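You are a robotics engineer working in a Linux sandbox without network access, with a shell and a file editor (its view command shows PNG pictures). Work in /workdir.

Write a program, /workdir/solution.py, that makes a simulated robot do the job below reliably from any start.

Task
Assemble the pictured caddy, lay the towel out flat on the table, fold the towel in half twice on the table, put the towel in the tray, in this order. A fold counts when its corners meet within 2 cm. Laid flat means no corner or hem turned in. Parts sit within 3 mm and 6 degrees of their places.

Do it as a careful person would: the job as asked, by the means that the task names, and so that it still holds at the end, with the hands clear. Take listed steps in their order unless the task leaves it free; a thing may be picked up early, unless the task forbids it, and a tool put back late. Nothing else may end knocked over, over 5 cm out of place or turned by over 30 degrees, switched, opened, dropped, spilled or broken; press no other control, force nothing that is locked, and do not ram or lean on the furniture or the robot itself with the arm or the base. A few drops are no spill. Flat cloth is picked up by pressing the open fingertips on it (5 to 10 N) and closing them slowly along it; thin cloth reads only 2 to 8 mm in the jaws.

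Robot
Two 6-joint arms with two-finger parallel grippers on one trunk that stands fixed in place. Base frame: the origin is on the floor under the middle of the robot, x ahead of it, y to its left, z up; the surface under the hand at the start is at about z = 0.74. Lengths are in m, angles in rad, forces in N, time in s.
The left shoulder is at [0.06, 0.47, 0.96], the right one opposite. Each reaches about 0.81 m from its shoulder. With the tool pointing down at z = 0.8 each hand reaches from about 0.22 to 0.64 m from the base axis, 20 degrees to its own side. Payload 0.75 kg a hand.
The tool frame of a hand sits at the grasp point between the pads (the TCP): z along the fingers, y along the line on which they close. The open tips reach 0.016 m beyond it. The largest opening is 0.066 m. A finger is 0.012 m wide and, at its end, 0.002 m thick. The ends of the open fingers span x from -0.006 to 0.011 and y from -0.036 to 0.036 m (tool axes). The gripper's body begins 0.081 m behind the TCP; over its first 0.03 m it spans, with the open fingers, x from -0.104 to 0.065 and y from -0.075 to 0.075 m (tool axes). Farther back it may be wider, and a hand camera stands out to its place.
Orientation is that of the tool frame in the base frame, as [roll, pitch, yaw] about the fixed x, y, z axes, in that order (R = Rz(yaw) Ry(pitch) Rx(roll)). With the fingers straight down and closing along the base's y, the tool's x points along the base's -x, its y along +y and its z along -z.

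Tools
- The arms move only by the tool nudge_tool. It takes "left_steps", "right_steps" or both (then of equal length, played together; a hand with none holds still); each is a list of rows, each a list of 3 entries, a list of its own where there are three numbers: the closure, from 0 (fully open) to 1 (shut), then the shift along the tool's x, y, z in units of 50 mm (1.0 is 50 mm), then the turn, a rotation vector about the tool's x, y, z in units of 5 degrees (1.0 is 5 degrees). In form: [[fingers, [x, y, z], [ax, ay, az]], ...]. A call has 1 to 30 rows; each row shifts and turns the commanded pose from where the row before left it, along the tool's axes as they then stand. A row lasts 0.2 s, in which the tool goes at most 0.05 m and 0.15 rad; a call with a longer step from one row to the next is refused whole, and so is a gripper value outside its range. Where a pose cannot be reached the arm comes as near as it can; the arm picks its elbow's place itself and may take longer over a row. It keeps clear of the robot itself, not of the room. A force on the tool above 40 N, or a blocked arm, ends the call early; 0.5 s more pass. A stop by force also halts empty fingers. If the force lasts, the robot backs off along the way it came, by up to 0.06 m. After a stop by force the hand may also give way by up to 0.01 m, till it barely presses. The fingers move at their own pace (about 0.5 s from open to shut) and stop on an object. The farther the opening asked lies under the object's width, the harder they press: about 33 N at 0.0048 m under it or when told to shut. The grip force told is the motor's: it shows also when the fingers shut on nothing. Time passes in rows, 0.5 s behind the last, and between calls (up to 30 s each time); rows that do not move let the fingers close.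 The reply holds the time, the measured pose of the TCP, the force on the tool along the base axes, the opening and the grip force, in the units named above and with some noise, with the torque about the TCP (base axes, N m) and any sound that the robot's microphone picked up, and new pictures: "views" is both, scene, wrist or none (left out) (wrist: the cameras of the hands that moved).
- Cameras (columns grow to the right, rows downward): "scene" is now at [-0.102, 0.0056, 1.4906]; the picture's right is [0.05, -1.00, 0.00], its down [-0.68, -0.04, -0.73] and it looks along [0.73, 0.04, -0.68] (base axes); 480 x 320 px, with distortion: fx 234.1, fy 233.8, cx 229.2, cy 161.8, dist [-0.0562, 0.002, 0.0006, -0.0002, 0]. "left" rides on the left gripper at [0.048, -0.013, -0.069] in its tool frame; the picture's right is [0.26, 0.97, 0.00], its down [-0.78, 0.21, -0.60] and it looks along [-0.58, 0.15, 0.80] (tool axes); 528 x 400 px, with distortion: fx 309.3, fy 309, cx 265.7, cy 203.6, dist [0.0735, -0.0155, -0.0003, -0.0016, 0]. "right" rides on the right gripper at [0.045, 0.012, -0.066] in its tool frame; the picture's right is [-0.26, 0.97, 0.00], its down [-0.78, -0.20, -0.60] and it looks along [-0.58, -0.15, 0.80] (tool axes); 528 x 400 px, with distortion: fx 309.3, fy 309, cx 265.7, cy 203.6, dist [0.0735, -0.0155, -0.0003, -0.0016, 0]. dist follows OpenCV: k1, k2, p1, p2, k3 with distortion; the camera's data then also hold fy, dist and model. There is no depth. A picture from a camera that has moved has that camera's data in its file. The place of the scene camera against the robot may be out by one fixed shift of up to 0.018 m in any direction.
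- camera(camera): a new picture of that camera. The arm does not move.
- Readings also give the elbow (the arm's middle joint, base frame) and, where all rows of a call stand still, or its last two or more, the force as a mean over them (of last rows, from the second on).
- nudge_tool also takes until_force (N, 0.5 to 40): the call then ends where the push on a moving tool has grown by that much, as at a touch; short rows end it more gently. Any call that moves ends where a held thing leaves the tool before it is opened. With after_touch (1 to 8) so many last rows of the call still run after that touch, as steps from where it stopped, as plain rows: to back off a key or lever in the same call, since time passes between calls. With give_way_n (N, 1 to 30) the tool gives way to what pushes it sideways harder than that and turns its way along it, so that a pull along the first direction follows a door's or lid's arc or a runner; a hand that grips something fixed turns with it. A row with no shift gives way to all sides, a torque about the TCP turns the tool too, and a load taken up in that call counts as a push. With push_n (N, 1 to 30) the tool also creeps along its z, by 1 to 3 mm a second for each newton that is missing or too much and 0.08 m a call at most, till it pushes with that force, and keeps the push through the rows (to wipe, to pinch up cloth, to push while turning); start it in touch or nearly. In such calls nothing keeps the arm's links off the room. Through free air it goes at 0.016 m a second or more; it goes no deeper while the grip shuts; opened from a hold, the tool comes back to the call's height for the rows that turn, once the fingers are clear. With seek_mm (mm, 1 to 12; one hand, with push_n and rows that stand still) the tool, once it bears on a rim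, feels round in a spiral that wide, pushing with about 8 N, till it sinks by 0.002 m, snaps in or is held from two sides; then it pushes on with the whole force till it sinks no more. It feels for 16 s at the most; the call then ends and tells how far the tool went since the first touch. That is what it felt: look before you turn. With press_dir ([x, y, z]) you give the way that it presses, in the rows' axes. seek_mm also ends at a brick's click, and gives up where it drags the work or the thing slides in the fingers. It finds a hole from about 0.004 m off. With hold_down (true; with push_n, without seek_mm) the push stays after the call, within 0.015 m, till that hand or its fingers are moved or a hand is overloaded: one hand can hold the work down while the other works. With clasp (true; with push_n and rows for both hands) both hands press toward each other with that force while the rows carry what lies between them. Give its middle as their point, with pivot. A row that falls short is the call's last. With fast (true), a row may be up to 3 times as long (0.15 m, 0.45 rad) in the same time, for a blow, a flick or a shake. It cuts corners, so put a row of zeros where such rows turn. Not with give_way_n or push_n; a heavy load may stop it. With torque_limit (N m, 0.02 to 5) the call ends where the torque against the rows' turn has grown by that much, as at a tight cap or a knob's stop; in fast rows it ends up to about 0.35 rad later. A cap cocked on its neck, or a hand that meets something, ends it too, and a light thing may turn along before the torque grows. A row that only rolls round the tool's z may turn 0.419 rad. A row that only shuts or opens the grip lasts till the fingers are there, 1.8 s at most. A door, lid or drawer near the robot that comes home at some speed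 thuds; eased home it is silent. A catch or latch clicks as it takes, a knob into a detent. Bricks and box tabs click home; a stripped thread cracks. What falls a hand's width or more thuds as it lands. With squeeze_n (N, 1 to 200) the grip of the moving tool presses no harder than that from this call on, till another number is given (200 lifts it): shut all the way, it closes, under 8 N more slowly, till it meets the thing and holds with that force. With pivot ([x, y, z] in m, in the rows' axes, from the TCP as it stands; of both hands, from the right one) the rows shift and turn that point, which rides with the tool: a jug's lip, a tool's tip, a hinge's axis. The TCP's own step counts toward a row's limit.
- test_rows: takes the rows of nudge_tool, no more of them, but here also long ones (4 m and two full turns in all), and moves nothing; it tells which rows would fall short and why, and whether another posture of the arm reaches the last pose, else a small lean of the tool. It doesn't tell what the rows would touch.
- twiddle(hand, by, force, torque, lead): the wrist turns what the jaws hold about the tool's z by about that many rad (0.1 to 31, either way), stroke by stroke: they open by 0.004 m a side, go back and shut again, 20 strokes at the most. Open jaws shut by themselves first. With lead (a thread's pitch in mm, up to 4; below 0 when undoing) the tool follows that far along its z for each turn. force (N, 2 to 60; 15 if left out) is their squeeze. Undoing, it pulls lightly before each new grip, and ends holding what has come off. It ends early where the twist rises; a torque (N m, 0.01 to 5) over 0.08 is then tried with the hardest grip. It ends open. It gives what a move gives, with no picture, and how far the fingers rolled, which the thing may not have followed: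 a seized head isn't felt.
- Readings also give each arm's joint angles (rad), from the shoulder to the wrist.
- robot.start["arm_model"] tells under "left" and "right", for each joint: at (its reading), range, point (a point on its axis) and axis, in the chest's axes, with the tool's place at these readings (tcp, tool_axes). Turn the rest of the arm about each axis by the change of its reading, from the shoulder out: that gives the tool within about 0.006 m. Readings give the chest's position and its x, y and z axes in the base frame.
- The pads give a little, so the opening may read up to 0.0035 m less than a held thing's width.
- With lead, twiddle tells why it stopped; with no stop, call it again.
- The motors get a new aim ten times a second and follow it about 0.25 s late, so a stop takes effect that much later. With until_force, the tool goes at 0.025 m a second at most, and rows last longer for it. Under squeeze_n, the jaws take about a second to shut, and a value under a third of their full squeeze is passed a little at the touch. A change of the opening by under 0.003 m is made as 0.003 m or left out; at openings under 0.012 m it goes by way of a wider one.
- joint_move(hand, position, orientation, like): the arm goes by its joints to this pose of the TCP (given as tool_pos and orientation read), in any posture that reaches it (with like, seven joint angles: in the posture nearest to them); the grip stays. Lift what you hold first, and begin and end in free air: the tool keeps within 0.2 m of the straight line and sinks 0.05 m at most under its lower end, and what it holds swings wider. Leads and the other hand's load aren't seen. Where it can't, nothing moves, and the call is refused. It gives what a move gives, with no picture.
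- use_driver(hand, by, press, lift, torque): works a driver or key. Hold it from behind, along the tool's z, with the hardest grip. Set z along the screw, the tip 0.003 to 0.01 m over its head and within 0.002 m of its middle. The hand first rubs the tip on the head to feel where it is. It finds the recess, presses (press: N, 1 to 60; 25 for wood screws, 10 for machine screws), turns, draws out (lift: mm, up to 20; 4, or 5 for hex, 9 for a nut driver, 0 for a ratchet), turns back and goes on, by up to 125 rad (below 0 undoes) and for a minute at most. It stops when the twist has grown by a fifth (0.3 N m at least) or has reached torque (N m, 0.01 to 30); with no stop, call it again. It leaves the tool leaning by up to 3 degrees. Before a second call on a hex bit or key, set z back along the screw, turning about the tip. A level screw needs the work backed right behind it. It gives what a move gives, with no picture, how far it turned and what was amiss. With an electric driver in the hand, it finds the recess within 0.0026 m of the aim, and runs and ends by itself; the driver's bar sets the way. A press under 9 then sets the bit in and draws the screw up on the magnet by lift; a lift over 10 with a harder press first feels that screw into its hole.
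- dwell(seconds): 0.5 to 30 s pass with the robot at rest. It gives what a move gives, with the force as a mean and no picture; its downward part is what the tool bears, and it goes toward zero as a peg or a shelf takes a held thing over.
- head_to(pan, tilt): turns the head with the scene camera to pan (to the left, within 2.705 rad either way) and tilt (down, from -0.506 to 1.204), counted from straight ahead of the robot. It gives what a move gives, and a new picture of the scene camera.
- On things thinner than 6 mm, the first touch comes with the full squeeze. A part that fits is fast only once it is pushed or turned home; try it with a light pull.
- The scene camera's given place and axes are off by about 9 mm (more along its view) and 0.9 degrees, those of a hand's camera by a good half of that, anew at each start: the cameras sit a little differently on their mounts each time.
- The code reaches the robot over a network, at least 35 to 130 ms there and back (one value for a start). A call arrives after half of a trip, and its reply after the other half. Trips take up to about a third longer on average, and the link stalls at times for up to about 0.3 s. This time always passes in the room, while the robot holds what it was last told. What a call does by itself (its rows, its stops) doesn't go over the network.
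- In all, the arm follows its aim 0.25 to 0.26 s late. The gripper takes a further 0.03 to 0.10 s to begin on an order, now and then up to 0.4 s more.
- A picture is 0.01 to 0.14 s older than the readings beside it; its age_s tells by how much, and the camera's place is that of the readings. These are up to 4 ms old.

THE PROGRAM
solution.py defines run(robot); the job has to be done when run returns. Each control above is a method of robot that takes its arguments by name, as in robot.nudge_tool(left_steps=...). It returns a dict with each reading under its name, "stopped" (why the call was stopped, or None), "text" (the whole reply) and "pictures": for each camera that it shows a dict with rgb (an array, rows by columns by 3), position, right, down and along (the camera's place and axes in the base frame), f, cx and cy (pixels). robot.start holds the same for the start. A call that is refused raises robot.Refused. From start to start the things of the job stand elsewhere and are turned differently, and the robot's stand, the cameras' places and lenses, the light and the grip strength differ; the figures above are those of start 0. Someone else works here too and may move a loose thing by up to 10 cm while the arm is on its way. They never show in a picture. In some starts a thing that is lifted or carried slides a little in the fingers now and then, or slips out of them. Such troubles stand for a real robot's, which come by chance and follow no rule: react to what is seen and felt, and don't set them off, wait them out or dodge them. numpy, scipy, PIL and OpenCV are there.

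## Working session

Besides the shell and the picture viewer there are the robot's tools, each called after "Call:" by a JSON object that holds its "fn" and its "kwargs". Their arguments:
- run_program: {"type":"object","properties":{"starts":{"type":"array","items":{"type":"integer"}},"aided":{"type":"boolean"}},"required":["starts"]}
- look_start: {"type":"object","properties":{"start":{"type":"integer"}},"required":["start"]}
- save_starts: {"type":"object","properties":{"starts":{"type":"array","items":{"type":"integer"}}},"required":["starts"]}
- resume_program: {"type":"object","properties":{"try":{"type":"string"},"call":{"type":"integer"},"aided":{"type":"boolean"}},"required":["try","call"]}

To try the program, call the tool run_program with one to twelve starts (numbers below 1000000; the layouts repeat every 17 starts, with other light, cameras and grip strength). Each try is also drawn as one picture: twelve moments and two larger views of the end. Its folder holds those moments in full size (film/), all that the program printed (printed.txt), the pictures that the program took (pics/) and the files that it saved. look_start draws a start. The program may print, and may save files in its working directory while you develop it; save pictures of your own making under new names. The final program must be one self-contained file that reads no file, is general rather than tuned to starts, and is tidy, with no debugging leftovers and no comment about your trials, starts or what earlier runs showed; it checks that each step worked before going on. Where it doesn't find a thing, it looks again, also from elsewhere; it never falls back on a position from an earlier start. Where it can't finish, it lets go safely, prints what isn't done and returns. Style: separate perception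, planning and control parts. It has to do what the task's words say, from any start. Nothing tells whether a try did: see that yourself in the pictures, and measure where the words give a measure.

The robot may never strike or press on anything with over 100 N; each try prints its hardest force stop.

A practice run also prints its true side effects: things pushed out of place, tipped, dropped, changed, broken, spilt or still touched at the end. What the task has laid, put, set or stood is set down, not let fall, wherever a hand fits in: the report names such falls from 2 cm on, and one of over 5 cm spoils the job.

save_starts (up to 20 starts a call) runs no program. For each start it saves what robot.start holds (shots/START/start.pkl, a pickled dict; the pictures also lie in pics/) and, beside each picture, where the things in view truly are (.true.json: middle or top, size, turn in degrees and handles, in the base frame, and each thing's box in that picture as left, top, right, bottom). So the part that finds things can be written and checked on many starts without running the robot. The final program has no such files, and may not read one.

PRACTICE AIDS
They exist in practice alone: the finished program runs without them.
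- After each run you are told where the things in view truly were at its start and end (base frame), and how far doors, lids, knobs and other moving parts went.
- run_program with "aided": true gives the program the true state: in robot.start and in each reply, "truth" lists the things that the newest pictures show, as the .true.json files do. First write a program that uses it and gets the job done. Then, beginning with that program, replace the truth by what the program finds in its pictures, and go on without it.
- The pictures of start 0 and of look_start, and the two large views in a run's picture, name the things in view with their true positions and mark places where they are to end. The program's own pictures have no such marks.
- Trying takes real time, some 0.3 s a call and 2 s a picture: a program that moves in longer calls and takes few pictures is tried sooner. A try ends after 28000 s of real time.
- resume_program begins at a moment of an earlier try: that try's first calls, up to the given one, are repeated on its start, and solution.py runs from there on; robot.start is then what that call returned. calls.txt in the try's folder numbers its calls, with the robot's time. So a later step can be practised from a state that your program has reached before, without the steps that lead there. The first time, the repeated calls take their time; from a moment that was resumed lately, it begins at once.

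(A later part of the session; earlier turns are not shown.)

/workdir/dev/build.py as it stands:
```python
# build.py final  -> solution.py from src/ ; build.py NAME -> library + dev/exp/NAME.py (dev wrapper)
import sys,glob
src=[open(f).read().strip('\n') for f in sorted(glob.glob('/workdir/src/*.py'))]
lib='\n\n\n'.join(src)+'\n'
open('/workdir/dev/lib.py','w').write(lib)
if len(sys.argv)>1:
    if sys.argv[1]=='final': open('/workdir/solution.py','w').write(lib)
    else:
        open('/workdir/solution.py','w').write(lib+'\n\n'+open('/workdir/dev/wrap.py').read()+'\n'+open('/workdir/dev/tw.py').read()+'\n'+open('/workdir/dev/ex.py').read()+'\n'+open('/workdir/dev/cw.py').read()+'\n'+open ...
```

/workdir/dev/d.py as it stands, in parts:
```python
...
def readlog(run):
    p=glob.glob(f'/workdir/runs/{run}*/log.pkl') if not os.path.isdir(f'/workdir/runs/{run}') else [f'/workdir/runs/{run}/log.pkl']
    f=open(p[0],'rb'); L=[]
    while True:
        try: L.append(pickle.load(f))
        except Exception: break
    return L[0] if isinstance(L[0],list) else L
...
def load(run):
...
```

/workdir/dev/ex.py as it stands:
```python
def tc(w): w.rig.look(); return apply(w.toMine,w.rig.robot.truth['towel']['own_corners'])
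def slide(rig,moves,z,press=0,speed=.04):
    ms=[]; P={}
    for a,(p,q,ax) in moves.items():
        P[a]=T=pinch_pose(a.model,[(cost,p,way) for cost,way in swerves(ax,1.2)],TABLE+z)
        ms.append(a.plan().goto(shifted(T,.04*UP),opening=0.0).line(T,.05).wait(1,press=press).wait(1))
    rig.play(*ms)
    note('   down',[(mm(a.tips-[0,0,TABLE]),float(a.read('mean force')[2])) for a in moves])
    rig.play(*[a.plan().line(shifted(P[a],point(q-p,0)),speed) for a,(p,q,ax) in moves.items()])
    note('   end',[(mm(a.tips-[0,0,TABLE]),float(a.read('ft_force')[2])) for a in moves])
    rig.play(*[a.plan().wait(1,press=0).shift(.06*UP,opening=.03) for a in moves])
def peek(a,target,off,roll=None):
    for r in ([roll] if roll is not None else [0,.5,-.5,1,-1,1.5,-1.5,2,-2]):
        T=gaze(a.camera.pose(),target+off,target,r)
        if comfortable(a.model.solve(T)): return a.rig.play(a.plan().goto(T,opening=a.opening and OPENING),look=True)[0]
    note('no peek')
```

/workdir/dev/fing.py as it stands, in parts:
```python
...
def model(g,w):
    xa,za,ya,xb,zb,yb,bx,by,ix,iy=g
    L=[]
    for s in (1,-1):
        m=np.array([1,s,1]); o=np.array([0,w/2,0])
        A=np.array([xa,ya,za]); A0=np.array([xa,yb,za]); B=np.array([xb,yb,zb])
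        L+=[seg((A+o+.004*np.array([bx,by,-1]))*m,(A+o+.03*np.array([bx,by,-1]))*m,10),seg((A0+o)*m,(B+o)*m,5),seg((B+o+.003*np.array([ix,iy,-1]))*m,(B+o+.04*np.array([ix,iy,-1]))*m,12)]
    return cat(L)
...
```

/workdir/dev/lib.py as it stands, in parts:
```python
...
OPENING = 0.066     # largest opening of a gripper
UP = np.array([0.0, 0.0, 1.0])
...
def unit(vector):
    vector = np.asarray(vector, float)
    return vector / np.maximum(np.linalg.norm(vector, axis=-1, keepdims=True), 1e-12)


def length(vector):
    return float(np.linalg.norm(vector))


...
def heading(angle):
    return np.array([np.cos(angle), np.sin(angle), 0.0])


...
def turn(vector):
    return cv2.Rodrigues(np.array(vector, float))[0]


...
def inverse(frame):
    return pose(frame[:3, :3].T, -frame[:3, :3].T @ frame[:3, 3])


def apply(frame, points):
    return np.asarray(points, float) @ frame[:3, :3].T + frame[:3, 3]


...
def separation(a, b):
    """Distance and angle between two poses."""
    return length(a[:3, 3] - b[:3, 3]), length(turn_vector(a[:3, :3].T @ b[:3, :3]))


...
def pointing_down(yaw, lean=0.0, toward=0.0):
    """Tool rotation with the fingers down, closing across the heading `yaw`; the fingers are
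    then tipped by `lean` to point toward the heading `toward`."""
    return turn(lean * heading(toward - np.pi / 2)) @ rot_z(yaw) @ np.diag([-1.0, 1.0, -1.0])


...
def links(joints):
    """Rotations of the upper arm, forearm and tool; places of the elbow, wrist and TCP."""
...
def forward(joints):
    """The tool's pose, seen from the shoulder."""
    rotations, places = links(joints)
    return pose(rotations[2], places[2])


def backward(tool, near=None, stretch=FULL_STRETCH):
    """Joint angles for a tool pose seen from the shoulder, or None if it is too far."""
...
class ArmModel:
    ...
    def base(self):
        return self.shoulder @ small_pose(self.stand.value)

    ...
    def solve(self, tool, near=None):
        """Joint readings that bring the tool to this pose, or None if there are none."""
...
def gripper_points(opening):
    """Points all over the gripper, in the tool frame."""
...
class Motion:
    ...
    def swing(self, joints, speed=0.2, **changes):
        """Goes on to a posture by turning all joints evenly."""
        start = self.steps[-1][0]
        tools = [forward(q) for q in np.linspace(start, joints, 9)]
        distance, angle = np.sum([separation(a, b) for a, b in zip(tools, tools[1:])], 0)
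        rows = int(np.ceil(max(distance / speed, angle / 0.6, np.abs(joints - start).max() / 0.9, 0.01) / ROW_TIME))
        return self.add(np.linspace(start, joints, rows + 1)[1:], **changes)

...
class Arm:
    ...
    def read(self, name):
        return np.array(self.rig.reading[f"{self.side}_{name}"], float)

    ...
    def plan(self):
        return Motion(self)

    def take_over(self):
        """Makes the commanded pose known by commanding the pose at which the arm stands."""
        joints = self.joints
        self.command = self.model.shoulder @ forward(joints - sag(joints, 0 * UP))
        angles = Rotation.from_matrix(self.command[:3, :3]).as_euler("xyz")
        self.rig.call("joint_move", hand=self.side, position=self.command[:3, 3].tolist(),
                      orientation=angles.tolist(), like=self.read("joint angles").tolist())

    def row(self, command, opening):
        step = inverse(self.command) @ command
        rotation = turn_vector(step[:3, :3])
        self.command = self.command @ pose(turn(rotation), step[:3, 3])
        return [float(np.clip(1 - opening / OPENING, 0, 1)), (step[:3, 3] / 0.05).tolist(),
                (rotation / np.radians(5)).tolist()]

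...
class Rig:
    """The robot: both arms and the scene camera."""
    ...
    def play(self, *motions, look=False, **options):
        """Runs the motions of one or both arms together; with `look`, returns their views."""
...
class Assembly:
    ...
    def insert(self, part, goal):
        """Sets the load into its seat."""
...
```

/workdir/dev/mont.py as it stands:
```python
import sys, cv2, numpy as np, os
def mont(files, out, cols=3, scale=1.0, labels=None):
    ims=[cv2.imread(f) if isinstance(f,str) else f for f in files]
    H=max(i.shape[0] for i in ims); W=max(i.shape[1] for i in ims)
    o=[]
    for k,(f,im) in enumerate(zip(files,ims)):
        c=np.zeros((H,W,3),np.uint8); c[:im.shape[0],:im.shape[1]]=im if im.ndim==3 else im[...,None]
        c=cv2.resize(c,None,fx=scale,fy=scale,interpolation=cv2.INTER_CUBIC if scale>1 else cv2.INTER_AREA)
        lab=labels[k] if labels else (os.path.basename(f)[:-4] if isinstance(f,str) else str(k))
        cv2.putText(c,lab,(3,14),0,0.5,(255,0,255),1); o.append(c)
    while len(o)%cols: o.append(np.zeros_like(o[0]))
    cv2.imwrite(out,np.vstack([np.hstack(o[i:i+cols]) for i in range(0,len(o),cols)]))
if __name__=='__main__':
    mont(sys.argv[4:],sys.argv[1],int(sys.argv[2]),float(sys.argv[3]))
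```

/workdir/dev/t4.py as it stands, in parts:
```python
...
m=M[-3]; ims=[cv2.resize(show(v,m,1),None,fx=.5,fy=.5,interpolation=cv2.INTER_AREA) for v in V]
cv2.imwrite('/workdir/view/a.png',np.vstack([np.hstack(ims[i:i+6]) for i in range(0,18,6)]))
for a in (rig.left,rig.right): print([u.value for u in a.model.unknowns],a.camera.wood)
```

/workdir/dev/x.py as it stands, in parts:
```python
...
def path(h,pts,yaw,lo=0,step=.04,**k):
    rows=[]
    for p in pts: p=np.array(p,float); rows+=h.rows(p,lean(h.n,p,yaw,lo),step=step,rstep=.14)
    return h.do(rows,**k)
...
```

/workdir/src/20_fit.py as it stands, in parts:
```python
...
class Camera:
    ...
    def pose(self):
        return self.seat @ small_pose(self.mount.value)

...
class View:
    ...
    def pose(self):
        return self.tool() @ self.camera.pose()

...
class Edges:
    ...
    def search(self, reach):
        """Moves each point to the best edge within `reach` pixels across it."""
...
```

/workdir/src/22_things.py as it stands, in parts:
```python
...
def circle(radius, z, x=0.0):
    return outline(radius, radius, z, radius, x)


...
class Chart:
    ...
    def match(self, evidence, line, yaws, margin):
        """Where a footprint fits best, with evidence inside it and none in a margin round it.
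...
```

```bash
cd /workdir; python3 - <<'E'
import sys; sys.path.insert(0,'dev')
from d import *
import re
L=readlog('035_start3')
for i in [25,26,28,32,33,36,42,108,143]:
    t=L[i][2]['text']; 
    print(i,[l for l in t.split('\n') if not re.match(r'(left_|right_|t:|chest|head)',l)][:4])
E
```

```text
25 ["right hand out of reach, approached as far as the arm can: row 12 (row 12: the arm would meet the robot's body; short by 0.008 m and 0.105 rad)", "right joints allow a turn about the tool's z of: [0.175, 0.0]"]
26 ["right hand out of reach, approached as far as the arm can: row 5 (row 5: the arm would meet the robot's body; short by 0.009 m and 0.122 rad)", "right joints allow a turn about the tool's z of: [0.524, 0.0]"]
28 ["right hand out of reach, approached as far as the arm can: row 23 (row 23: the arm would meet the robot's body; short by 0.004 m and 0.087 rad)", "right joints allow a turn about the tool's z of: [2.967, -2.967]"]
32 ['right hand out of reach, approached as far as the arm can: row 11 (row 11: joint 6 at its end (1 is at the shoulder); short by 0.004 m and 0.052 rad)', "right joints allow a turn about the tool's z of: [6.109, 0.0]"]
33 ["right hand out of reach, approached as far as the arm can: row 10 (row 10: the arm would meet the robot's body; short by 0.006 m and 0.07 rad)", "right joints allow a turn about the tool's z of: [3.491, -0.698]"]
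36 ['right hand out of reach, approached as far as the arm can: row 14 (row 14: joint 6 at its end (1 is at the shoulder); short by 0.01 m and 0.14 rad)', "right joints allow a turn about the tool's z of: [0.0, -6.109]"]
42 ["right hand out of reach, approached as far as the arm can: row 10 (row 10: the arm would meet the robot's body; short by 0.004 m and 0.017 rad)", "right joints allow a turn about the tool's z of: [0.349, 0.0]"]
108 ["right hand out of reach, approached as far as the arm can: row 23 (row 23: the arm would meet the robot's body; short by 0.03 m and 0.122 rad)", "right joints allow a turn about the tool's z of: [0.0, 0.0]"]
143 ["right joints allow a turn about the tool's z of: [1.571, -4.363]", 'stops so far: 1, the hardest at 60 N', 'stopped in row 9 (right hand): the force on the tool passed its limit at 60 N (the readings are from after the stop); the commanded pose is now the measured one']
```

```bash
cd /workdir; ls runs/035_start3 runs/035_start3/film | head -40; grep -h -o "the arm would meet[^;]*;" runs/0[23]*/calls.txt 2>/dev/null | sort | uniq -c; python3 - <<'E'
import sys; sys.path.insert(0,'dev')
from d import *
import re,collections
for run in sorted(glob.glob('runs/0[23]*')):
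    try: L=readlog(os.path.basename(run))
    except Exception as e: continue
    c=collections.Counter()
    for i,(n,k,r) in enumerate(L):
        for l in r.get('text','').split('\n'):
            if 'out of reach' in l: c[(l[:5],re.findall(r'row \d+: ([^;]*);',l)[0][:28] if re.findall(r'row \d+: ([^;]*);',l) else l[:100])]+=1
    if c: print(os.path.basename(run),dict(c))
E
```

```text
runs/035_start3:
calls.txt
film
film.png
log.pkl
notes.txt
pics
printed.txt
solution.py

runs/035_start3/film:
00_0s.png
01_13s.png
02_49s.png
03_68s.png
04_96s.png
05_130s.png
06_164s.png
07_205s.png
08_248s.png
09_298s.png
10_372s.png
11_434s.png
025_start16 {('left ', 'the arm would meet the other'): 1, ('right', 'the arm would meet the other'): 2, ('right', "the arm can't take that pose"): 6, ('left ', 'the arm is stretched'): 5, ('right', 'joint 5 at its end (1 is at '): 1, ('left ', 'joint 6 at its end (1 is at '): 10}
033_start0 {('right', 'the arm would meet the robot'): 4}
033_start2 {('right', 'the arm would meet the robot'): 1}
033_start6 {('right', 'the arm would meet the robot'): 4}
035_start2 {('right', 'the arm would meet the robot'): 11}
035_start3 {('right', 'the arm would meet the robot'): 62, ('right', 'joint 6 at its end (1 is at '): 5, ('right', 'joint 4 at its end (1 is at '): 1}
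```

View /workdir/runs/035_start3/film.png

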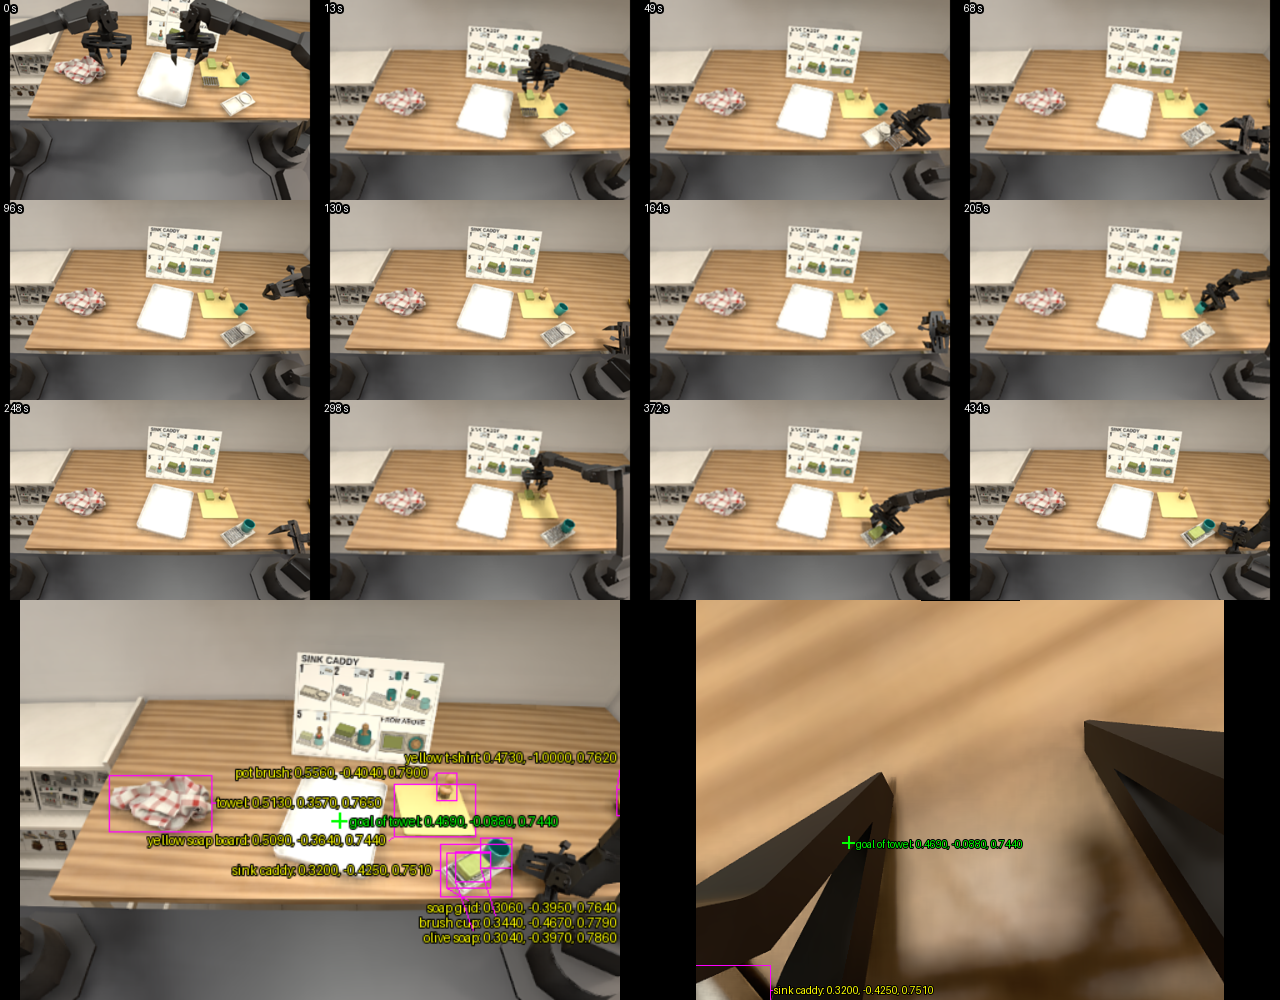

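```bash
cd /workdir; cat > dev/exp/p1.py <<'E'
@guarded
def run(robot):
    rig=Rig(robot); arm=rig.right; arm.take_over()
    q0=np.array([0,-0.2,1.75,0,1.3,0.]); rig.play(arm.plan().swing(q0))
    rnd=np.random.default_rng(int(os.getcwd().split('start')[-1])); out=[]; base=arm.command.copy()
    q0=backward(inverse(arm.model.shoulder)@base)
    while len(out)<450:
        r=rnd.uniform(.08,.3); a=rnd.uniform(-1.2,1.4); P=np.array([.06,-.47,0])+r*heading(a)+UP*rnd.uniform(.75,1.1)
        T=pose(pointing_down(rnd.uniform(-np.pi,np.pi),rnd.uniform(0,1.0),rnd.uniform(-np.pi,np.pi)),P)
        q=arm.model.solve(T)
        if q is None or q[4]<.2 or abs(q[3])>1.7: continue
        qs=q0+(q-q0)*np.r_[np.linspace(0,.5,7)[1:],np.linspace(.5,1,25)[1:]][:,None]; arm.command=base.copy()
        rows=[arm.row(arm.model.shoulder@forward(x),OPENING*rnd.choice([1])) for x in qs]
        try: t=robot.test_rows(right_steps=rows)['text']
        except robot.Refused as e: t='REF'+str(e)
        out.append((qs,t))
    pickle.dump(out,open('probe.pkl','wb'))
E
python3 dev/build.py p1
```

```text
(no output)
```

Call:
{"fn": "run_program", "kwargs": {"starts": [0,1], "aided": true}}

```text
start 0: the program ran to its end; ended at 72 s after 452 calls; force stops 0; side effects: none; picture: runs/036_start0/film.png
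truly, at the start (base frame, m): sink caddy middle [0.32, -0.445, 0.751], turned -92.0 degrees; soap grid middle [0.445, -0.431, 0.758], turned -84.0 degrees; brush cup middle [0.457, -0.567, 0.773], turned 96.0 degrees; olive soap middle [0.575, -0.41, 0.76], turned -93.0 degrees; pot brush middle [0.642, -0.639, 0.756], turned 52.0 degrees; towel middle [0.507, 0.237, 0.761], its own corners [[0.552, 0.225, 0.741], [0.433, 0.115, 0.752], [0.53, 0.194, 0.797], [0.53, 0.418, 0.741]], 25% lying open; table top [0.645, -0.41, 0.74], turned 90.0 degrees; towel tray top [0.474, -0.194, 0.744], turned -96.0 degrees; tray middle [0.474, -0.194, 0.754], turned -96.0 degrees; yellow soap board middle [0.496, -0.469, 0.744], turned -84.0 degrees
truly, at the end (base frame, m): sink caddy middle [0.32, -0.445, 0.751], turned -92.0 degrees; soap grid middle [0.445, -0.431, 0.758], turned -84.0 degrees; brush cup middle [0.457, -0.567, 0.773], turned 96.0 degrees; olive soap middle [0.575, -0.41, 0.76], turned -93.0 degrees; pot brush middle [0.642, -0.639, 0.756], turned 52.0 degrees; towel middle [0.507, 0.237, 0.761], its own corners [[0.552, 0.225, 0.741], [0.433, 0.115, 0.752], [0.53, 0.194, 0.797], [0.53, 0.418, 0.741]], 25% lying open; table top [0.645, -0.41, 0.74], turned 90.0 degrees; towel tray top [0.474, -0.194, 0.744], turned -96.0 degrees; yellow soap board middle [0.496, -0.469, 0.744], turned -84.0 degrees; tray middle [0.474, -0.194, 0.754], turned -96.0 degrees

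start 1: the program ran to its end; ended at 30 s after 452 calls; force stops 0; side effects: none; picture: runs/036_start1/film.png
truly, at the start (base frame, m): sink caddy middle [0.382, -0.482, 0.751], turned 73.0 degrees; soap grid middle [0.548, -0.432, 0.758], turned -6.0 degrees; brush cup middle [0.506, -0.5, 0.773], turned -93.0 degrees; olive soap middle [0.642, -0.377, 0.76], turned 99.0 degrees; pot brush middle [0.578, -0.516, 0.79], turned 177.0 degrees; towel middle [0.515, 0.301, 0.762], its own corners [[0.542, 0.238, 0.745], [0.424, 0.237, 0.741], [0.56, 0.283, 0.781], [0.676, 0.394, 0.741]], 25% lying open; table top [0.695, -0.36, 0.74], turned 90.0 degrees; towel tray top [0.542, -0.145, 0.744], turned -77.0 degrees; tray middle [0.542, -0.145, 0.754], turned -77.0 degrees; yellow soap board middle [0.556, -0.445, 0.744], turned -93.0 degrees
truly, at the end (base frame, m): sink caddy middle [0.382, -0.482, 0.751], turned 73.0 degrees; soap grid middle [0.548, -0.432, 0.758], turned -6.0 degrees; brush cup middle [0.506, -0.5, 0.773], turned -93.0 degrees; olive soap middle [0.642, -0.377, 0.76], turned 99.0 degrees; pot brush middle [0.578, -0.516, 0.79], turned 177.0 degrees; towel middle [0.515, 0.301, 0.762], its own corners [[0.542, 0.238, 0.745], [0.424, 0.237, 0.741], [0.56, 0.283, 0.781], [0.676, 0.394, 0.741]], 25% lying open; table top [0.695, -0.36, 0.74], turned 90.0 degrees; towel tray top [0.542, -0.145, 0.744], turned -77.0 degrees; yellow soap board middle [0.556, -0.445, 0.744], turned -93.0 degrees; tray middle [0.542, -0.145, 0.754], turned -77.0 degrees
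```

```bash
cd /workdir; python3 - <<'E'
import pickle,collections,re
O=pickle.load(open('runs/036_start0/probe.pkl','rb'))+pickle.load(open('runs/036_start1/probe.pkl','rb'))
for q,t in O[:8]: print(t[:500].replace('\n',' | ')); print()
c=collections.Counter(re.sub(r'[-\d.]+','N',t)[:110] for q,t in O); print(c.most_common(8))
E
```

```text
every row is in reach

every row is in reach

every row is in reach

right hand would fall short: row 20, 21, 22, 23, 24, 25, 26, 27, 28, 29, 30 (row 20: the arm would meet the robot's body; short by 0.009 m and 0.07 rad; no clear posture reaches the last pose from here)

every row is in reach

every row is in reach

every row is in reach

every row is in reach

[('every row is in reach', 685), ("right hand would fall short: row N, N, N (row N: the arm would meet the robot's body; short by N m and N rad; ", 27), ("right hand would fall short: row N, N, N, N (row N: the arm would meet the robot's body; short by N m and N ra", 22), ("right hand would fall short: row N, N, N, N, N, N, N (row N: the arm would meet the robot's body; short by N m", 20), ("right hand would fall short: row N, N (row N: the arm would meet the robot's body; short by N m and N rad; no ", 20), ("right hand would fall short: row N, N, N, N, N, N, N, N (row N: the arm would meet the robot's body; short by ", 19), ("right hand would fall short: row N, N, N, N, N (row N: the arm would meet the robot's body; short by N m and N", 17), ("right hand would fall short: row N, N, N, N, N, N (row N: the arm would meet the robot's body; short by N m an", 17)]
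```

```bash
cd /workdir; cat > dev/t38.py <<'E'
from d import *
import re
from scipy.optimize import minimize
O=pickle.load(open('runs/036_start0/probe.pkl','rb'))+pickle.load(open('runs/036_start1/probe.pkl','rb'))
F,C=[],[]
for qs,t in O:
    m=re.search(r"\(row (\d+): the arm would meet the robot's body",t)
    if m: i=int(m[1])-1; C.append(qs[i]); F+=list(qs[max(0,i-3):i])
    elif 'every' in t: F+=list(qs[-1:])+list(qs[-4:-3])
print(len(F),len(C))
G=gripper_points(OPENING)
G=np.vstack([G,[[x,y,z] for x in np.linspace(-.104,.065,5) for y in np.linspace(-.075,.075,5) for z in (-.095,-.111)]])
def feat(q):
    T=forward(q); P=apply(T,G); (_,_,_),(e,w,_)=links(q)
    r=np.hypot(P[:,0],P[:,1]); i=r.argmin()
    u=unit(e); s=np.clip(P@u,0,length(e)); d=np.linalg.norm(P-s[:,None]*u,axis=1)
    return r[i],P[i,2],G[i,0],G[i,1],G[i,2],d.min(),s[d.argmin()],np.hypot(*T[:2,3]),T[2,3],q[2],q[4]
f,c=np.array([feat(q) for q in F]),np.array([feat(q) for q in C])
print(np.percentile(f,[0,1,5,50],axis=0)); print(np.percentile(c,[0,5,50,95,99,100],axis=0))
im=np.full((700,1000,3),255,np.uint8)
for A,col in((f,(0,160,0)),(c,(0,0,255))):
    for a in A: cv2.circle(im,(int(a[0]*2500),int(350-a[1]*1500)),2,col,-1); cv2.circle(im,(500+int(a[5]*2500),int(650-a[6]*2000)),2,col,-1)
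for k in range(0,20,2): cv2.putText(im,str(k),(int(k*25),690),0,.4,(0,0,0)); cv2.putText(im,str(k),(500+int(k*25),690),0,.4,(0,0,0))
cv2.imwrite('view/a.png',im); pickle.dump((F,C),open('dev/cache/self.pkl','wb'))
E
cd dev; python3 -c "
import os; os.chdir('/workdir'); import sys; sys.path.insert(0,'dev'); exec(open('dev/t38.py').read())"
```

```text
2015 215
[[ 0.002 -0.2   -0.104 -0.075 -0.2    0.011  0.     0.081 -0.21   1.442  0.307]
 [ 0.006 -0.141 -0.104 -0.075 -0.2    0.033  0.     0.089 -0.194  1.696  0.43 ]
 [ 0.019 -0.099 -0.104 -0.075 -0.2    0.051  0.     0.107 -0.167  1.877  0.632]
 [ 0.115  0.053  0.01  -0.015 -0.081  0.131  0.052  0.203 -0.034  2.383  1.287]]
[[ 0.002 -0.19  -0.104 -0.075 -0.2    0.013  0.     0.079 -0.198  1.78   0.314]
 [ 0.01  -0.122 -0.104 -0.075 -0.111  0.031  0.     0.1   -0.179  2.207  0.524]
 [ 0.087 -0.026  0.042 -0.015 -0.081  0.096  0.004  0.162 -0.109  2.613  1.012]
 [ 0.209  0.076  0.065  0.075  0.016  0.195  0.113  0.28  -0.016  2.799  1.552]
 [ 0.245  0.141  0.065  0.075  0.016  0.221  0.187  0.307  0.037  2.832  1.789]
 [ 0.274  0.175  0.065  0.075  0.016  0.227  0.207  0.321  0.042  2.872  1.876]]
```

View /workdir/view/a.png

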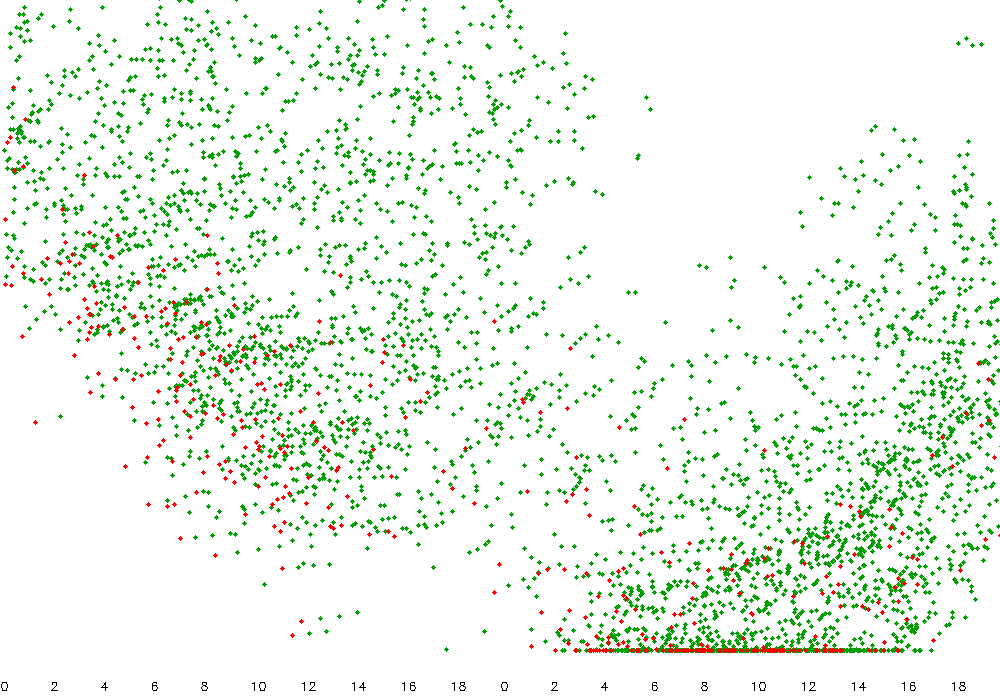

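```bash
cd /workdir; cat > dev/t39.py <<'E'
from d import *
from scipy.optimize import minimize
F,C=pickle.load(open('dev/cache/self.pkl','rb'))
Q=np.array(F+C); y=np.r_[np.ones(len(F)),-np.ones(len(C))]
T=np.array([forward(q) for q in Q])
im=np.full((700,1300,3),255,np.uint8)
for k,off in enumerate(([0,0,0],[0,0,-.1])):
  for t,s in zip(T,y):
    p=apply(t,off); cv2.circle(im,(k*430+int(np.hypot(p[0],p[1])*1200),int(300-p[2]*1500)),2,(0,160,0) if s>0 else (0,0,255),-1)
for t,s in zip(T,y):
    p=t[:3,3]
    if p[2]<-.1: cv2.circle(im,(860+int(p[0]*1100),int(350-p[1]*1100)),2,(0,160,0) if s>0 else (0,0,255),-1)
for k in range(0,35,5): cv2.putText(im,str(k),(int(k*12),690),0,.4,(0,0,0)); cv2.putText(im,str(k),(430+int(k*12),690),0,.4,(0,0,0)); cv2.putText(im,str(k),(860+int(k*11),690),0,.4,(0,0,0))
for k in range(-25,20,5): cv2.putText(im,str(k),(0,int(300-k*15)),0,.4,(0,0,0))
cv2.imwrite('view/a.png',im)
E
cat > dev/r.sh <<'E'
#!/bin/bash
cd /workdir; f=$1; shift; PYTHONPATH=dev python3 dev/$f.py "$@"
E
chmod +x dev/r.sh; dev/r.sh t39
```

```text
Traceback (most recent call last):
  File "/workdir/dev/t39.py", line 1, in <module>
    from d import *
  File "/workdir/dev/d.py", line 1, in <module>
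    from lib import *
  File "/workdir/dev/lib.py", line 10, in <module>
    import cv2
ModuleNotFoundError: No module named 'cv2'
```

View /workdir/view/a.png

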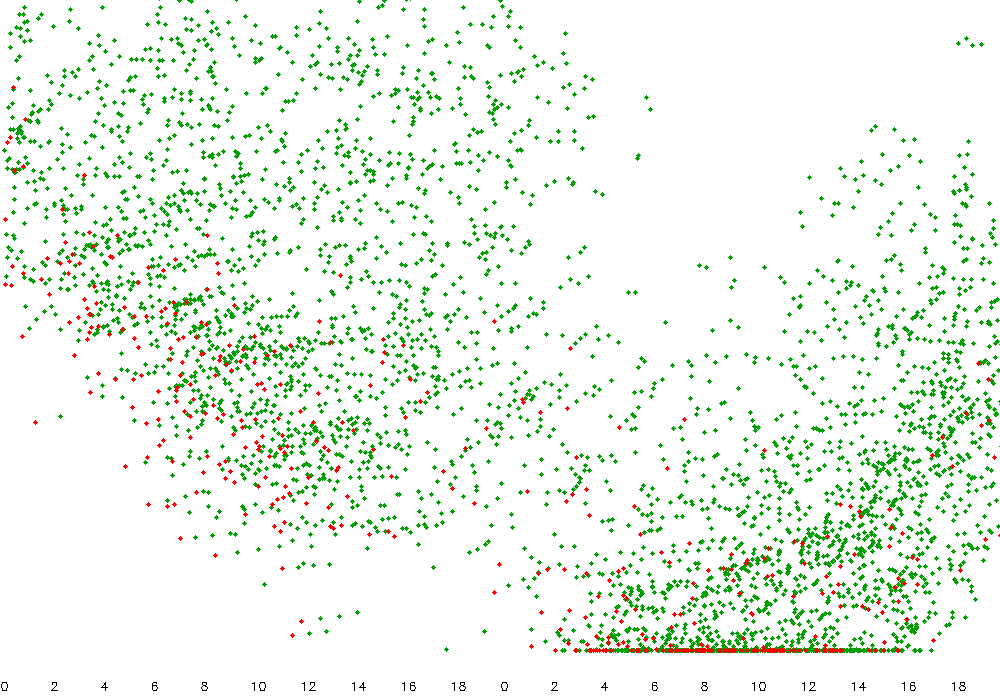

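```bash
cd /workdir; cat > dev/r.sh <<'E'
#!/bin/bash
cd /workdir; f=$1; shift; python3 dev/$f.py "$@"
E
dev/r.sh t39
```

```text
(no output)
```

View /workdir/view/a.png

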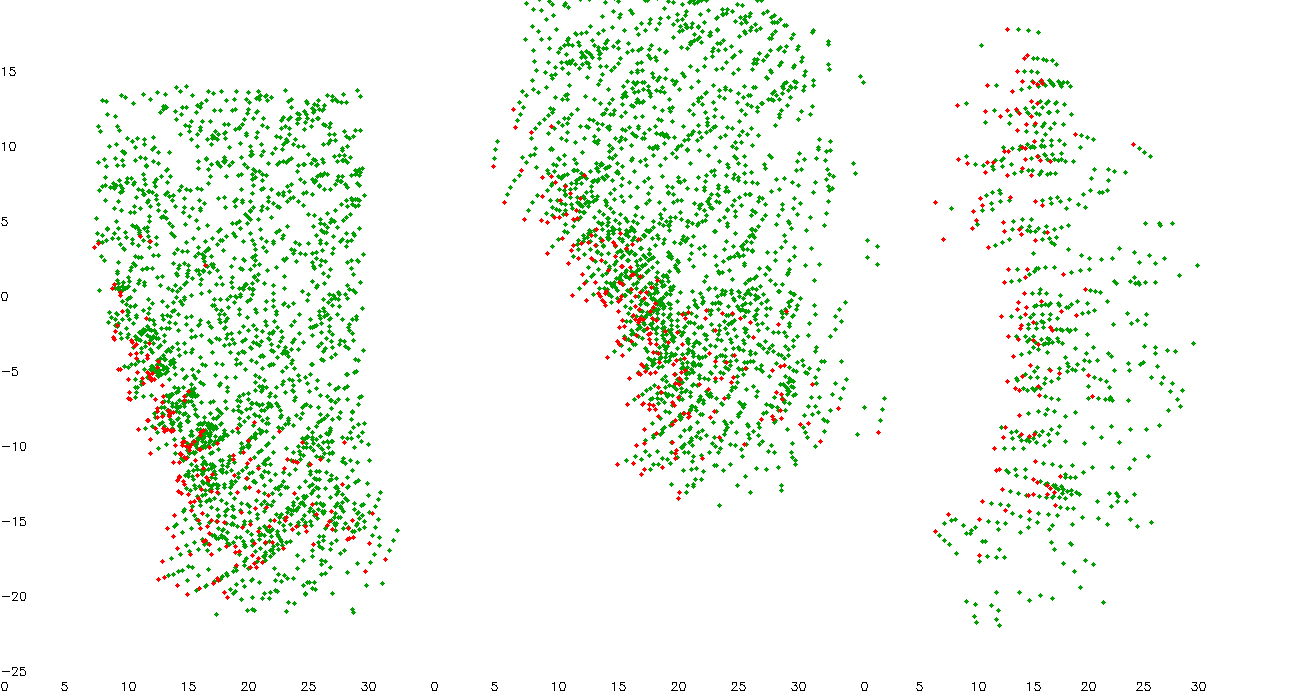

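```bash
cd /workdir; cat > dev/t39.py <<'E'
from d import *
from scipy.optimize import minimize
F,C=pickle.load(open('dev/cache/self.pkl','rb'))
Q=np.array(F+C); y=np.r_[np.ones(len(F)),-np.ones(len(C))]
T=np.array([forward(q) for q in Q])
def sd(p):
    S=np.array([[0,p[0],p[1],p[2]],[0,-p[0],p[1],p[2]],[p[3],p[4],p[5],p[6]],[p[3],-p[4],p[5],p[6]],[p[7],p[8],p[9],p[10]],[p[7],-p[8],p[9],p[10]]])
    P=np.einsum('nij,kj->nki',T[:,:3,:3],S[:,:3])+T[:,None,:3,3]
    b=np.stack([P[...,0]-p[11],np.abs(P[...,1])-p[12],P[...,2]-p[13]],-1)
    d=np.linalg.norm(np.maximum(b,0),axis=-1)+np.minimum(b.max(-1),0)
    b=np.stack([np.hypot(P[...,0],P[...,1])-p[14],P[...,2]-p[15]],-1)
    d2=np.linalg.norm(np.maximum(b,0),axis=-1)+np.minimum(b.max(-1),0)
    return (np.minimum(d,d2)-S[:,3]).min(1)
def loss(p,s): return (np.logaddexp(0,-y*sd(p)/s)*np.where(y<0,3,1)).sum()*s
best=None
for k in range(6):
    p=np.array([.033,.016,.005,-.1,.05,-.1,.02,.06,.05,-.1,.02,.11,.15,-.11,.06,.0])+np.random.default_rng(k).normal(size=16)*.008
    for s in(.01,.004,.002): p=minimize(loss,p,args=(s,),method='BFGS',options=dict(maxiter=150)).x
    d=sd(p); print(round(loss(p,.002),2),p,np.percentile(d[y>0],[0,1,5]),np.percentile(d[y<0],[50,95,100]))
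E
dev/r.sh t39
```

```text
3.21 [ 0.031 -0.008  0.094 -0.064  0.    -0.131  0.121  0.007  0.04  -0.073  0.11   0.06   0.256 -0.187  0.031 -0.083] [-0.101 -0.02  -0.003] [-0.005  0.009  0.043]
3.5 [ 0.029 -0.021  0.122 -0.033 -0.    -0.149  0.17   0.553  0.184  0.03  -0.27   0.046  0.25  -0.199  0.014 -0.092] [-0.105 -0.021 -0.004] [-0.005  0.011  0.037]
3.19 [ 0.031 -0.01   0.103 -0.033  0.    -0.154  0.162  0.013  0.04  -0.075  0.112  0.055  0.259 -0.194  0.024 -0.086] [-0.101 -0.019 -0.003] [-0.005  0.01   0.04 ]
3.22 [ 0.031 -0.012  0.105 -0.067  0.    -0.13   0.128  0.005 -0.033 -0.086  0.125  0.053  0.263 -0.194  0.023 -0.088] [-0.102 -0.019 -0.003] [-0.005  0.01   0.041]
3.19 [ 0.031 -0.01   0.093 -0.028 -0.    -0.156  0.155  0.016  0.05  -0.064  0.093  0.061  0.258 -0.185  0.033 -0.081] [-0.1   -0.019 -0.003] [-0.005  0.009  0.042]
3.2 [ 0.031 -0.009  0.096 -0.043 -0.    -0.149  0.146  0.011 -0.039 -0.076  0.109  0.06   0.259 -0.188  0.03  -0.083] [-0.1   -0.019 -0.003] [-0.005  0.01   0.042]
```

```bash
cd /workdir; cat > dev/t39.py <<'E'
from d import *
from scipy.optimize import minimize
F,C=pickle.load(open('dev/cache/self.pkl','rb'))
Q=np.array(F+C); y=np.r_[np.ones(len(F)),-np.ones(len(C))]
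T=np.array([forward(q) for q in Q])
def sd(p):
    S=np.array([[0,.031,-.01,p[0]],[0,-.031,-.01,p[0]],[p[1],0,p[2],p[3]],[p[4],0,p[5],p[6]]])
    P=np.einsum('nij,kj->nki',T[:,:3,:3],S[:,:3])+T[:,None,:3,3]
    b=np.stack([P[...,0]-p[7],np.maximum(P[...,1]-p[8],-p[12]-P[...,1]),P[...,2]-p[9]],-1)
    d=np.linalg.norm(np.maximum(b,0),axis=-1)+np.minimum(b.max(-1),0)
    b=np.stack([np.hypot(P[...,0],P[...,1])-p[10],P[...,2]-p[11]],-1)
    d2=np.linalg.norm(np.maximum(b,0),axis=-1)+np.minimum(b.max(-1),0)
    return (np.minimum(d,d2)-S[:,3]).min(1)
def loss(p,s): return (np.logaddexp(0,-y*sd(p)/s)*np.where(y<0,3,1)).sum()*s
for k in range(4):
    p=np.array([.095,-.04,-.14,.14,.02,-.07,.11,.058,.26,-.19,.03,-.085,.03*k])
    for s in(.006,.003,.002): p=minimize(loss,p,args=(s,),method='BFGS',options=dict(maxiter=150)).x
    d=sd(p); print(round(loss(p,.002),2),p,np.percentile(d[y>0],[0,1,5]),np.percentile(d[y<0],[50,95,100]))
for i in np.argsort(y*d)[:14]: print(y[i],round(d[i],3),Q[i],T[i][:3,3],T[i][:3,0],T[i][:3,2])
E
dev/r.sh t39
```

```text
2.34 [ 0.087 -0.076 -0.118  0.102 -0.008 -0.115  0.14   0.067  0.25  -0.177  0.04  -0.08   0.091] [-0.022 -0.01  -0.003] [-0.006  0.009  0.044]
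2.34 [ 0.087 -0.076 -0.118  0.102 -0.008 -0.115  0.14   0.067  0.25  -0.177  0.04  -0.08   0.091] [-0.022 -0.01  -0.003] [-0.006  0.009  0.044]
2.36 [ 0.086 -0.027 -0.138  0.143 -0.008 -0.113  0.138  0.067  0.244 -0.176  0.041 -0.079  0.092] [-0.022 -0.01  -0.003] [-0.006  0.008  0.044]
2.37 [ 0.085 -0.027 -0.136  0.141 -0.007 -0.107  0.135  0.068  0.247 -0.175  0.041 -0.078  0.092] [-0.021 -0.01  -0.003] [-0.006  0.008  0.044]
-1.0 0.044 [-1.013 -0.866  2.636  0.648  1.861  0.674] [0.108 0.046 0.042] [-0.023  0.722  0.692] [ 0.262  0.672 -0.692]
-1.0 0.042 [ 0.49  -1.133  2.672 -0.689  1.783 -0.809] [ 0.073 -0.102  0.039] [-0.392 -0.737  0.551] [ 0.128 -0.636 -0.761]
-1.0 0.042 [ 0.727 -0.999  2.551 -0.357  1.79   1.766] [ 0.075 -0.024  0.035] [-0.453  0.807 -0.379] [ 0.077 -0.388 -0.918]
-1.0 0.037 [ 1.441 -0.685  2.514 -0.373  1.876 -0.538] [0.074 0.034 0.038] [ 0.292 -0.727  0.621] [ 0.278 -0.557 -0.783]
-1.0 0.024 [-1.49  -0.517  2.601  0.437  1.766  1.127] [ 0.086 -0.038  0.007] [0.769 0.205 0.606] [ 0.365  0.637 -0.679]
1.0 -0.021 [-0.05   0.364  2.607 -0.795  0.804  0.635] [ 0.133 -0.109 -0.19 ] [-0.9    0.063  0.432] [-0.404 -0.494 -0.77 ]
-1.0 0.021 [ 0.862 -1.028  2.82  -0.945  1.49  -1.618] [ 0.16  -0.062  0.023] [ 0.588 -0.209  0.782] [ 0.581 -0.564 -0.587]
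1.0 -0.018 [ 0.769  0.415  2.433 -0.33   0.793 -2.344] [ 0.157  0.088 -0.21 ] [ 0.942  0.191 -0.275] [-0.157 -0.473 -0.867]
1.0 -0.018 [-1.734  0.357  2.544  0.721  0.848  2.638] [ 0.072 -0.169 -0.186] [-0.164 -0.874 -0.458] [ 0.552  0.303 -0.777]
1.0 -0.016 [ 1.267  0.331  2.225 -0.478  1.003 -1.426] [ 0.15   0.22  -0.158] [ 0.949 -0.03   0.315] [ 0.272 -0.429 -0.861]
1.0 -0.016 [ 0.072  0.497  2.378 -0.409  1.039 -0.505] [ 0.153 -0.058 -0.194] [-0.36  -0.648  0.671] [-0.604 -0.387 -0.697]
-1.0 0.015 [-1.405 -0.856  2.74   0.579  1.525  1.386] [ 0.117 -0.037 -0.012] [0.814 0.147 0.562] [ 0.504  0.302 -0.809]
1.0 -0.015 [ 0.346 -0.767  2.708 -0.281  1.183  2.242] [ 0.131 -0.007 -0.044] [ 0.23   0.952 -0.2  ] [ 0.116 -0.231 -0.966]
-1.0 0.015 [ 1.822 -0.472  2.524 -0.362  1.76  -0.522] [0.051 0.08  0.01 ] [ 0.546 -0.482  0.685] [ 0.484 -0.487 -0.727]
```

```bash
cd /workdir; cat > dev/t40.py <<'E'
from d import *
L=readlog(sys.argv[1]); cmd=None
for i,(n,k,r) in enumerate(L):
    if n=='joint_move' and k['hand']=='right': cmd=pose(Rotation.from_euler('xyz',k['orientation']).as_matrix(),k['position'])
    if n=='nudge_tool' and 'right_steps' in k and cmd is not None:
        for g,s,a in k['right_steps']: cmd=cmd@pose(turn(np.radians(5)*np.array(a)),.05*np.array(s))
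        m=pose(Rotation.from_euler('xyz',r['right_orientation']).as_matrix(),r['right_tool_pos'])
        if int(sys.argv[2])<=i<=int(sys.argv[3]): print(i,((m-cmd)[:3,3]*1000).round(),round(np.degrees(separation(m,cmd)[1])),'short' if 'out of reach' in r['text'] else '',m[:3,3])
E
dev/r.sh t40 035_start3 22 36;  dev/r.sh t40 035_start3 76 145 | awk 'NR%3==1 || NR>55'
python3 - <<'E'
import sys; sys.path.insert(0,'/workdir/dev')
from d import *
F,C=pickle.load(open('/workdir/dev/cache/self.pkl','rb'))
def gap(q):
    c=apply(forward(q),[[0,0,-.01],[-.02,0,-.125]])
    plate=np.maximum(c[:,::2]-[.067,-.177],0); post=np.maximum(np.c_[np.hypot(c[:,0],c[:,1]),c[:,2]]-[.04,-.08],0)
    return (np.minimum(np.linalg.norm(plate,axis=1),np.linalg.norm(post,axis=1))-[.11,.145]).min()
print(np.percentile([gap(q) for q in F],[0,1,5,20]),np.sort([gap(q) for q in C])[-16:])
E
```

```text
22 [-3. -0. -3.] 1  [ 0.305 -0.398  0.784]
23 [-2. -0. -3.] 1  [ 0.306 -0.398  0.784]
24 [-3. -0. -4.] 1  [ 0.293 -0.383  0.853]
25 [-3. 18. -7.] 13 short [ 0.258 -0.457  0.875]
26 [23. 27.  7.] 170 short [ 0.238 -0.427  0.867]
27 [-13.  -5. -17.] 144 short [ 0.238 -0.427  0.867]
28 [-68. -20. -31.] 95 short [ 0.231 -0.427  0.856]
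29 [-153.  -85.  -35.] 48 short [ 0.231 -0.427  0.856]
30 [-227.   54.  -15.] 165 short [ 0.231 -0.427  0.856]
31 [-228.   52.  -17.] 165  [ 0.229 -0.429  0.858]
32 [-12. -27.  53.] 169 short [ 0.329 -0.481  0.896]
33 [-206.   29.   49.] 167 short [ 0.259 -0.45   0.853]
34 [-206.   30.   50.] 167  [ 0.259 -0.45   0.853]
35 [163.  27. 110.] 167  [ 0.422 -0.42   0.993]
36 [ 113.  137. -105.] 135 short [ 0.304 -0.424  1.061]
76 [-206.  -73.  -11.] 48  [ 0.248 -0.552  0.873]
80 [ -4.  -4. -22.] 2  [ 0.291 -0.287  0.944]
83 [ -2.   1. -24.] 1  [ 0.506 -0.477  0.961]
86 [ -6.  -1. -18.] 1  [ 0.454 -0.482  0.857]
89 [ -4.  -1. -21.] 1  [ 0.458 -0.482  0.782]
92 [ -3.  -1. -21.] 1  [ 0.459 -0.483  0.791]
95 [ -2.  -2. -15.] 0  [ 0.351 -0.468  0.799]
98 [-2. -2. -7.] 1  [ 0.351 -0.468  0.789]
101 [-2. -2. -7.] 0  [ 0.351 -0.468  0.789]
104 [ -1.  -6. -17.] 8 short [ 0.25  -0.427  0.866]
107 [-37.  51. -19.] 148 short [ 0.224 -0.424  0.862]
110 [-306. -208.  -40.] 95  [ 0.251 -0.536  0.819]
114 [ -46. -276. -145.] 119 short [ 0.252 -0.536  0.819]
117 [-264. -272. -141.] 127 short [ 0.246 -0.53   0.838]
120 [-233. -131. -151.] 109  [ 0.272 -0.587  0.836]
123 [-29. -90. -86.] 104  [ 0.266 -0.538  0.879]
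126 [ -1.   0. -25.] 1 short [ 0.245 -0.515  0.864]
130 [ -1.  -2. -29.] 2  [ 0.401 -0.285  0.947]
133 [ -3.  -3. -32.] 2  [ 0.402 -0.477  0.94 ]
134 [ -4.  -1. -25.] 1  [ 0.294 -0.472  0.936]
135 [ -4.  -6. -32.] 2  [ 0.553 -0.336  0.829]
136 [ -6.  -5. -27.] 2  [ 0.569 -0.338  0.765]
137 [ -2.  -4. -27.] 1  [ 0.573 -0.336  0.765]
138 [ -2.  -4. -26.] 1  [ 0.574 -0.336  0.766]
139 [ -2.  -4. -26.] 1  [ 0.574 -0.336  0.766]
140 [ -2.  -3. -27.] 1  [ 0.574 -0.335  0.765]
141 [ -5.  -3. -37.] 2  [ 0.575 -0.337  0.765]
142 [ -6.   1. -28.] 2  [ 0.235 -0.451  0.824]
143 [ -6.  -1. -14.] 2  [ 0.3   -0.397  0.79 ]
145 [ -7.  -1. -15.] 2  [ 0.573 -0.335  0.782]
[-0.11  -0.038 -0.018  0.   ] [0.003 0.004 0.004 0.004 0.004 0.005 0.005 0.007 0.007 0.008 0.008 0.02  0.02  0.022 0.038 0.039]
```

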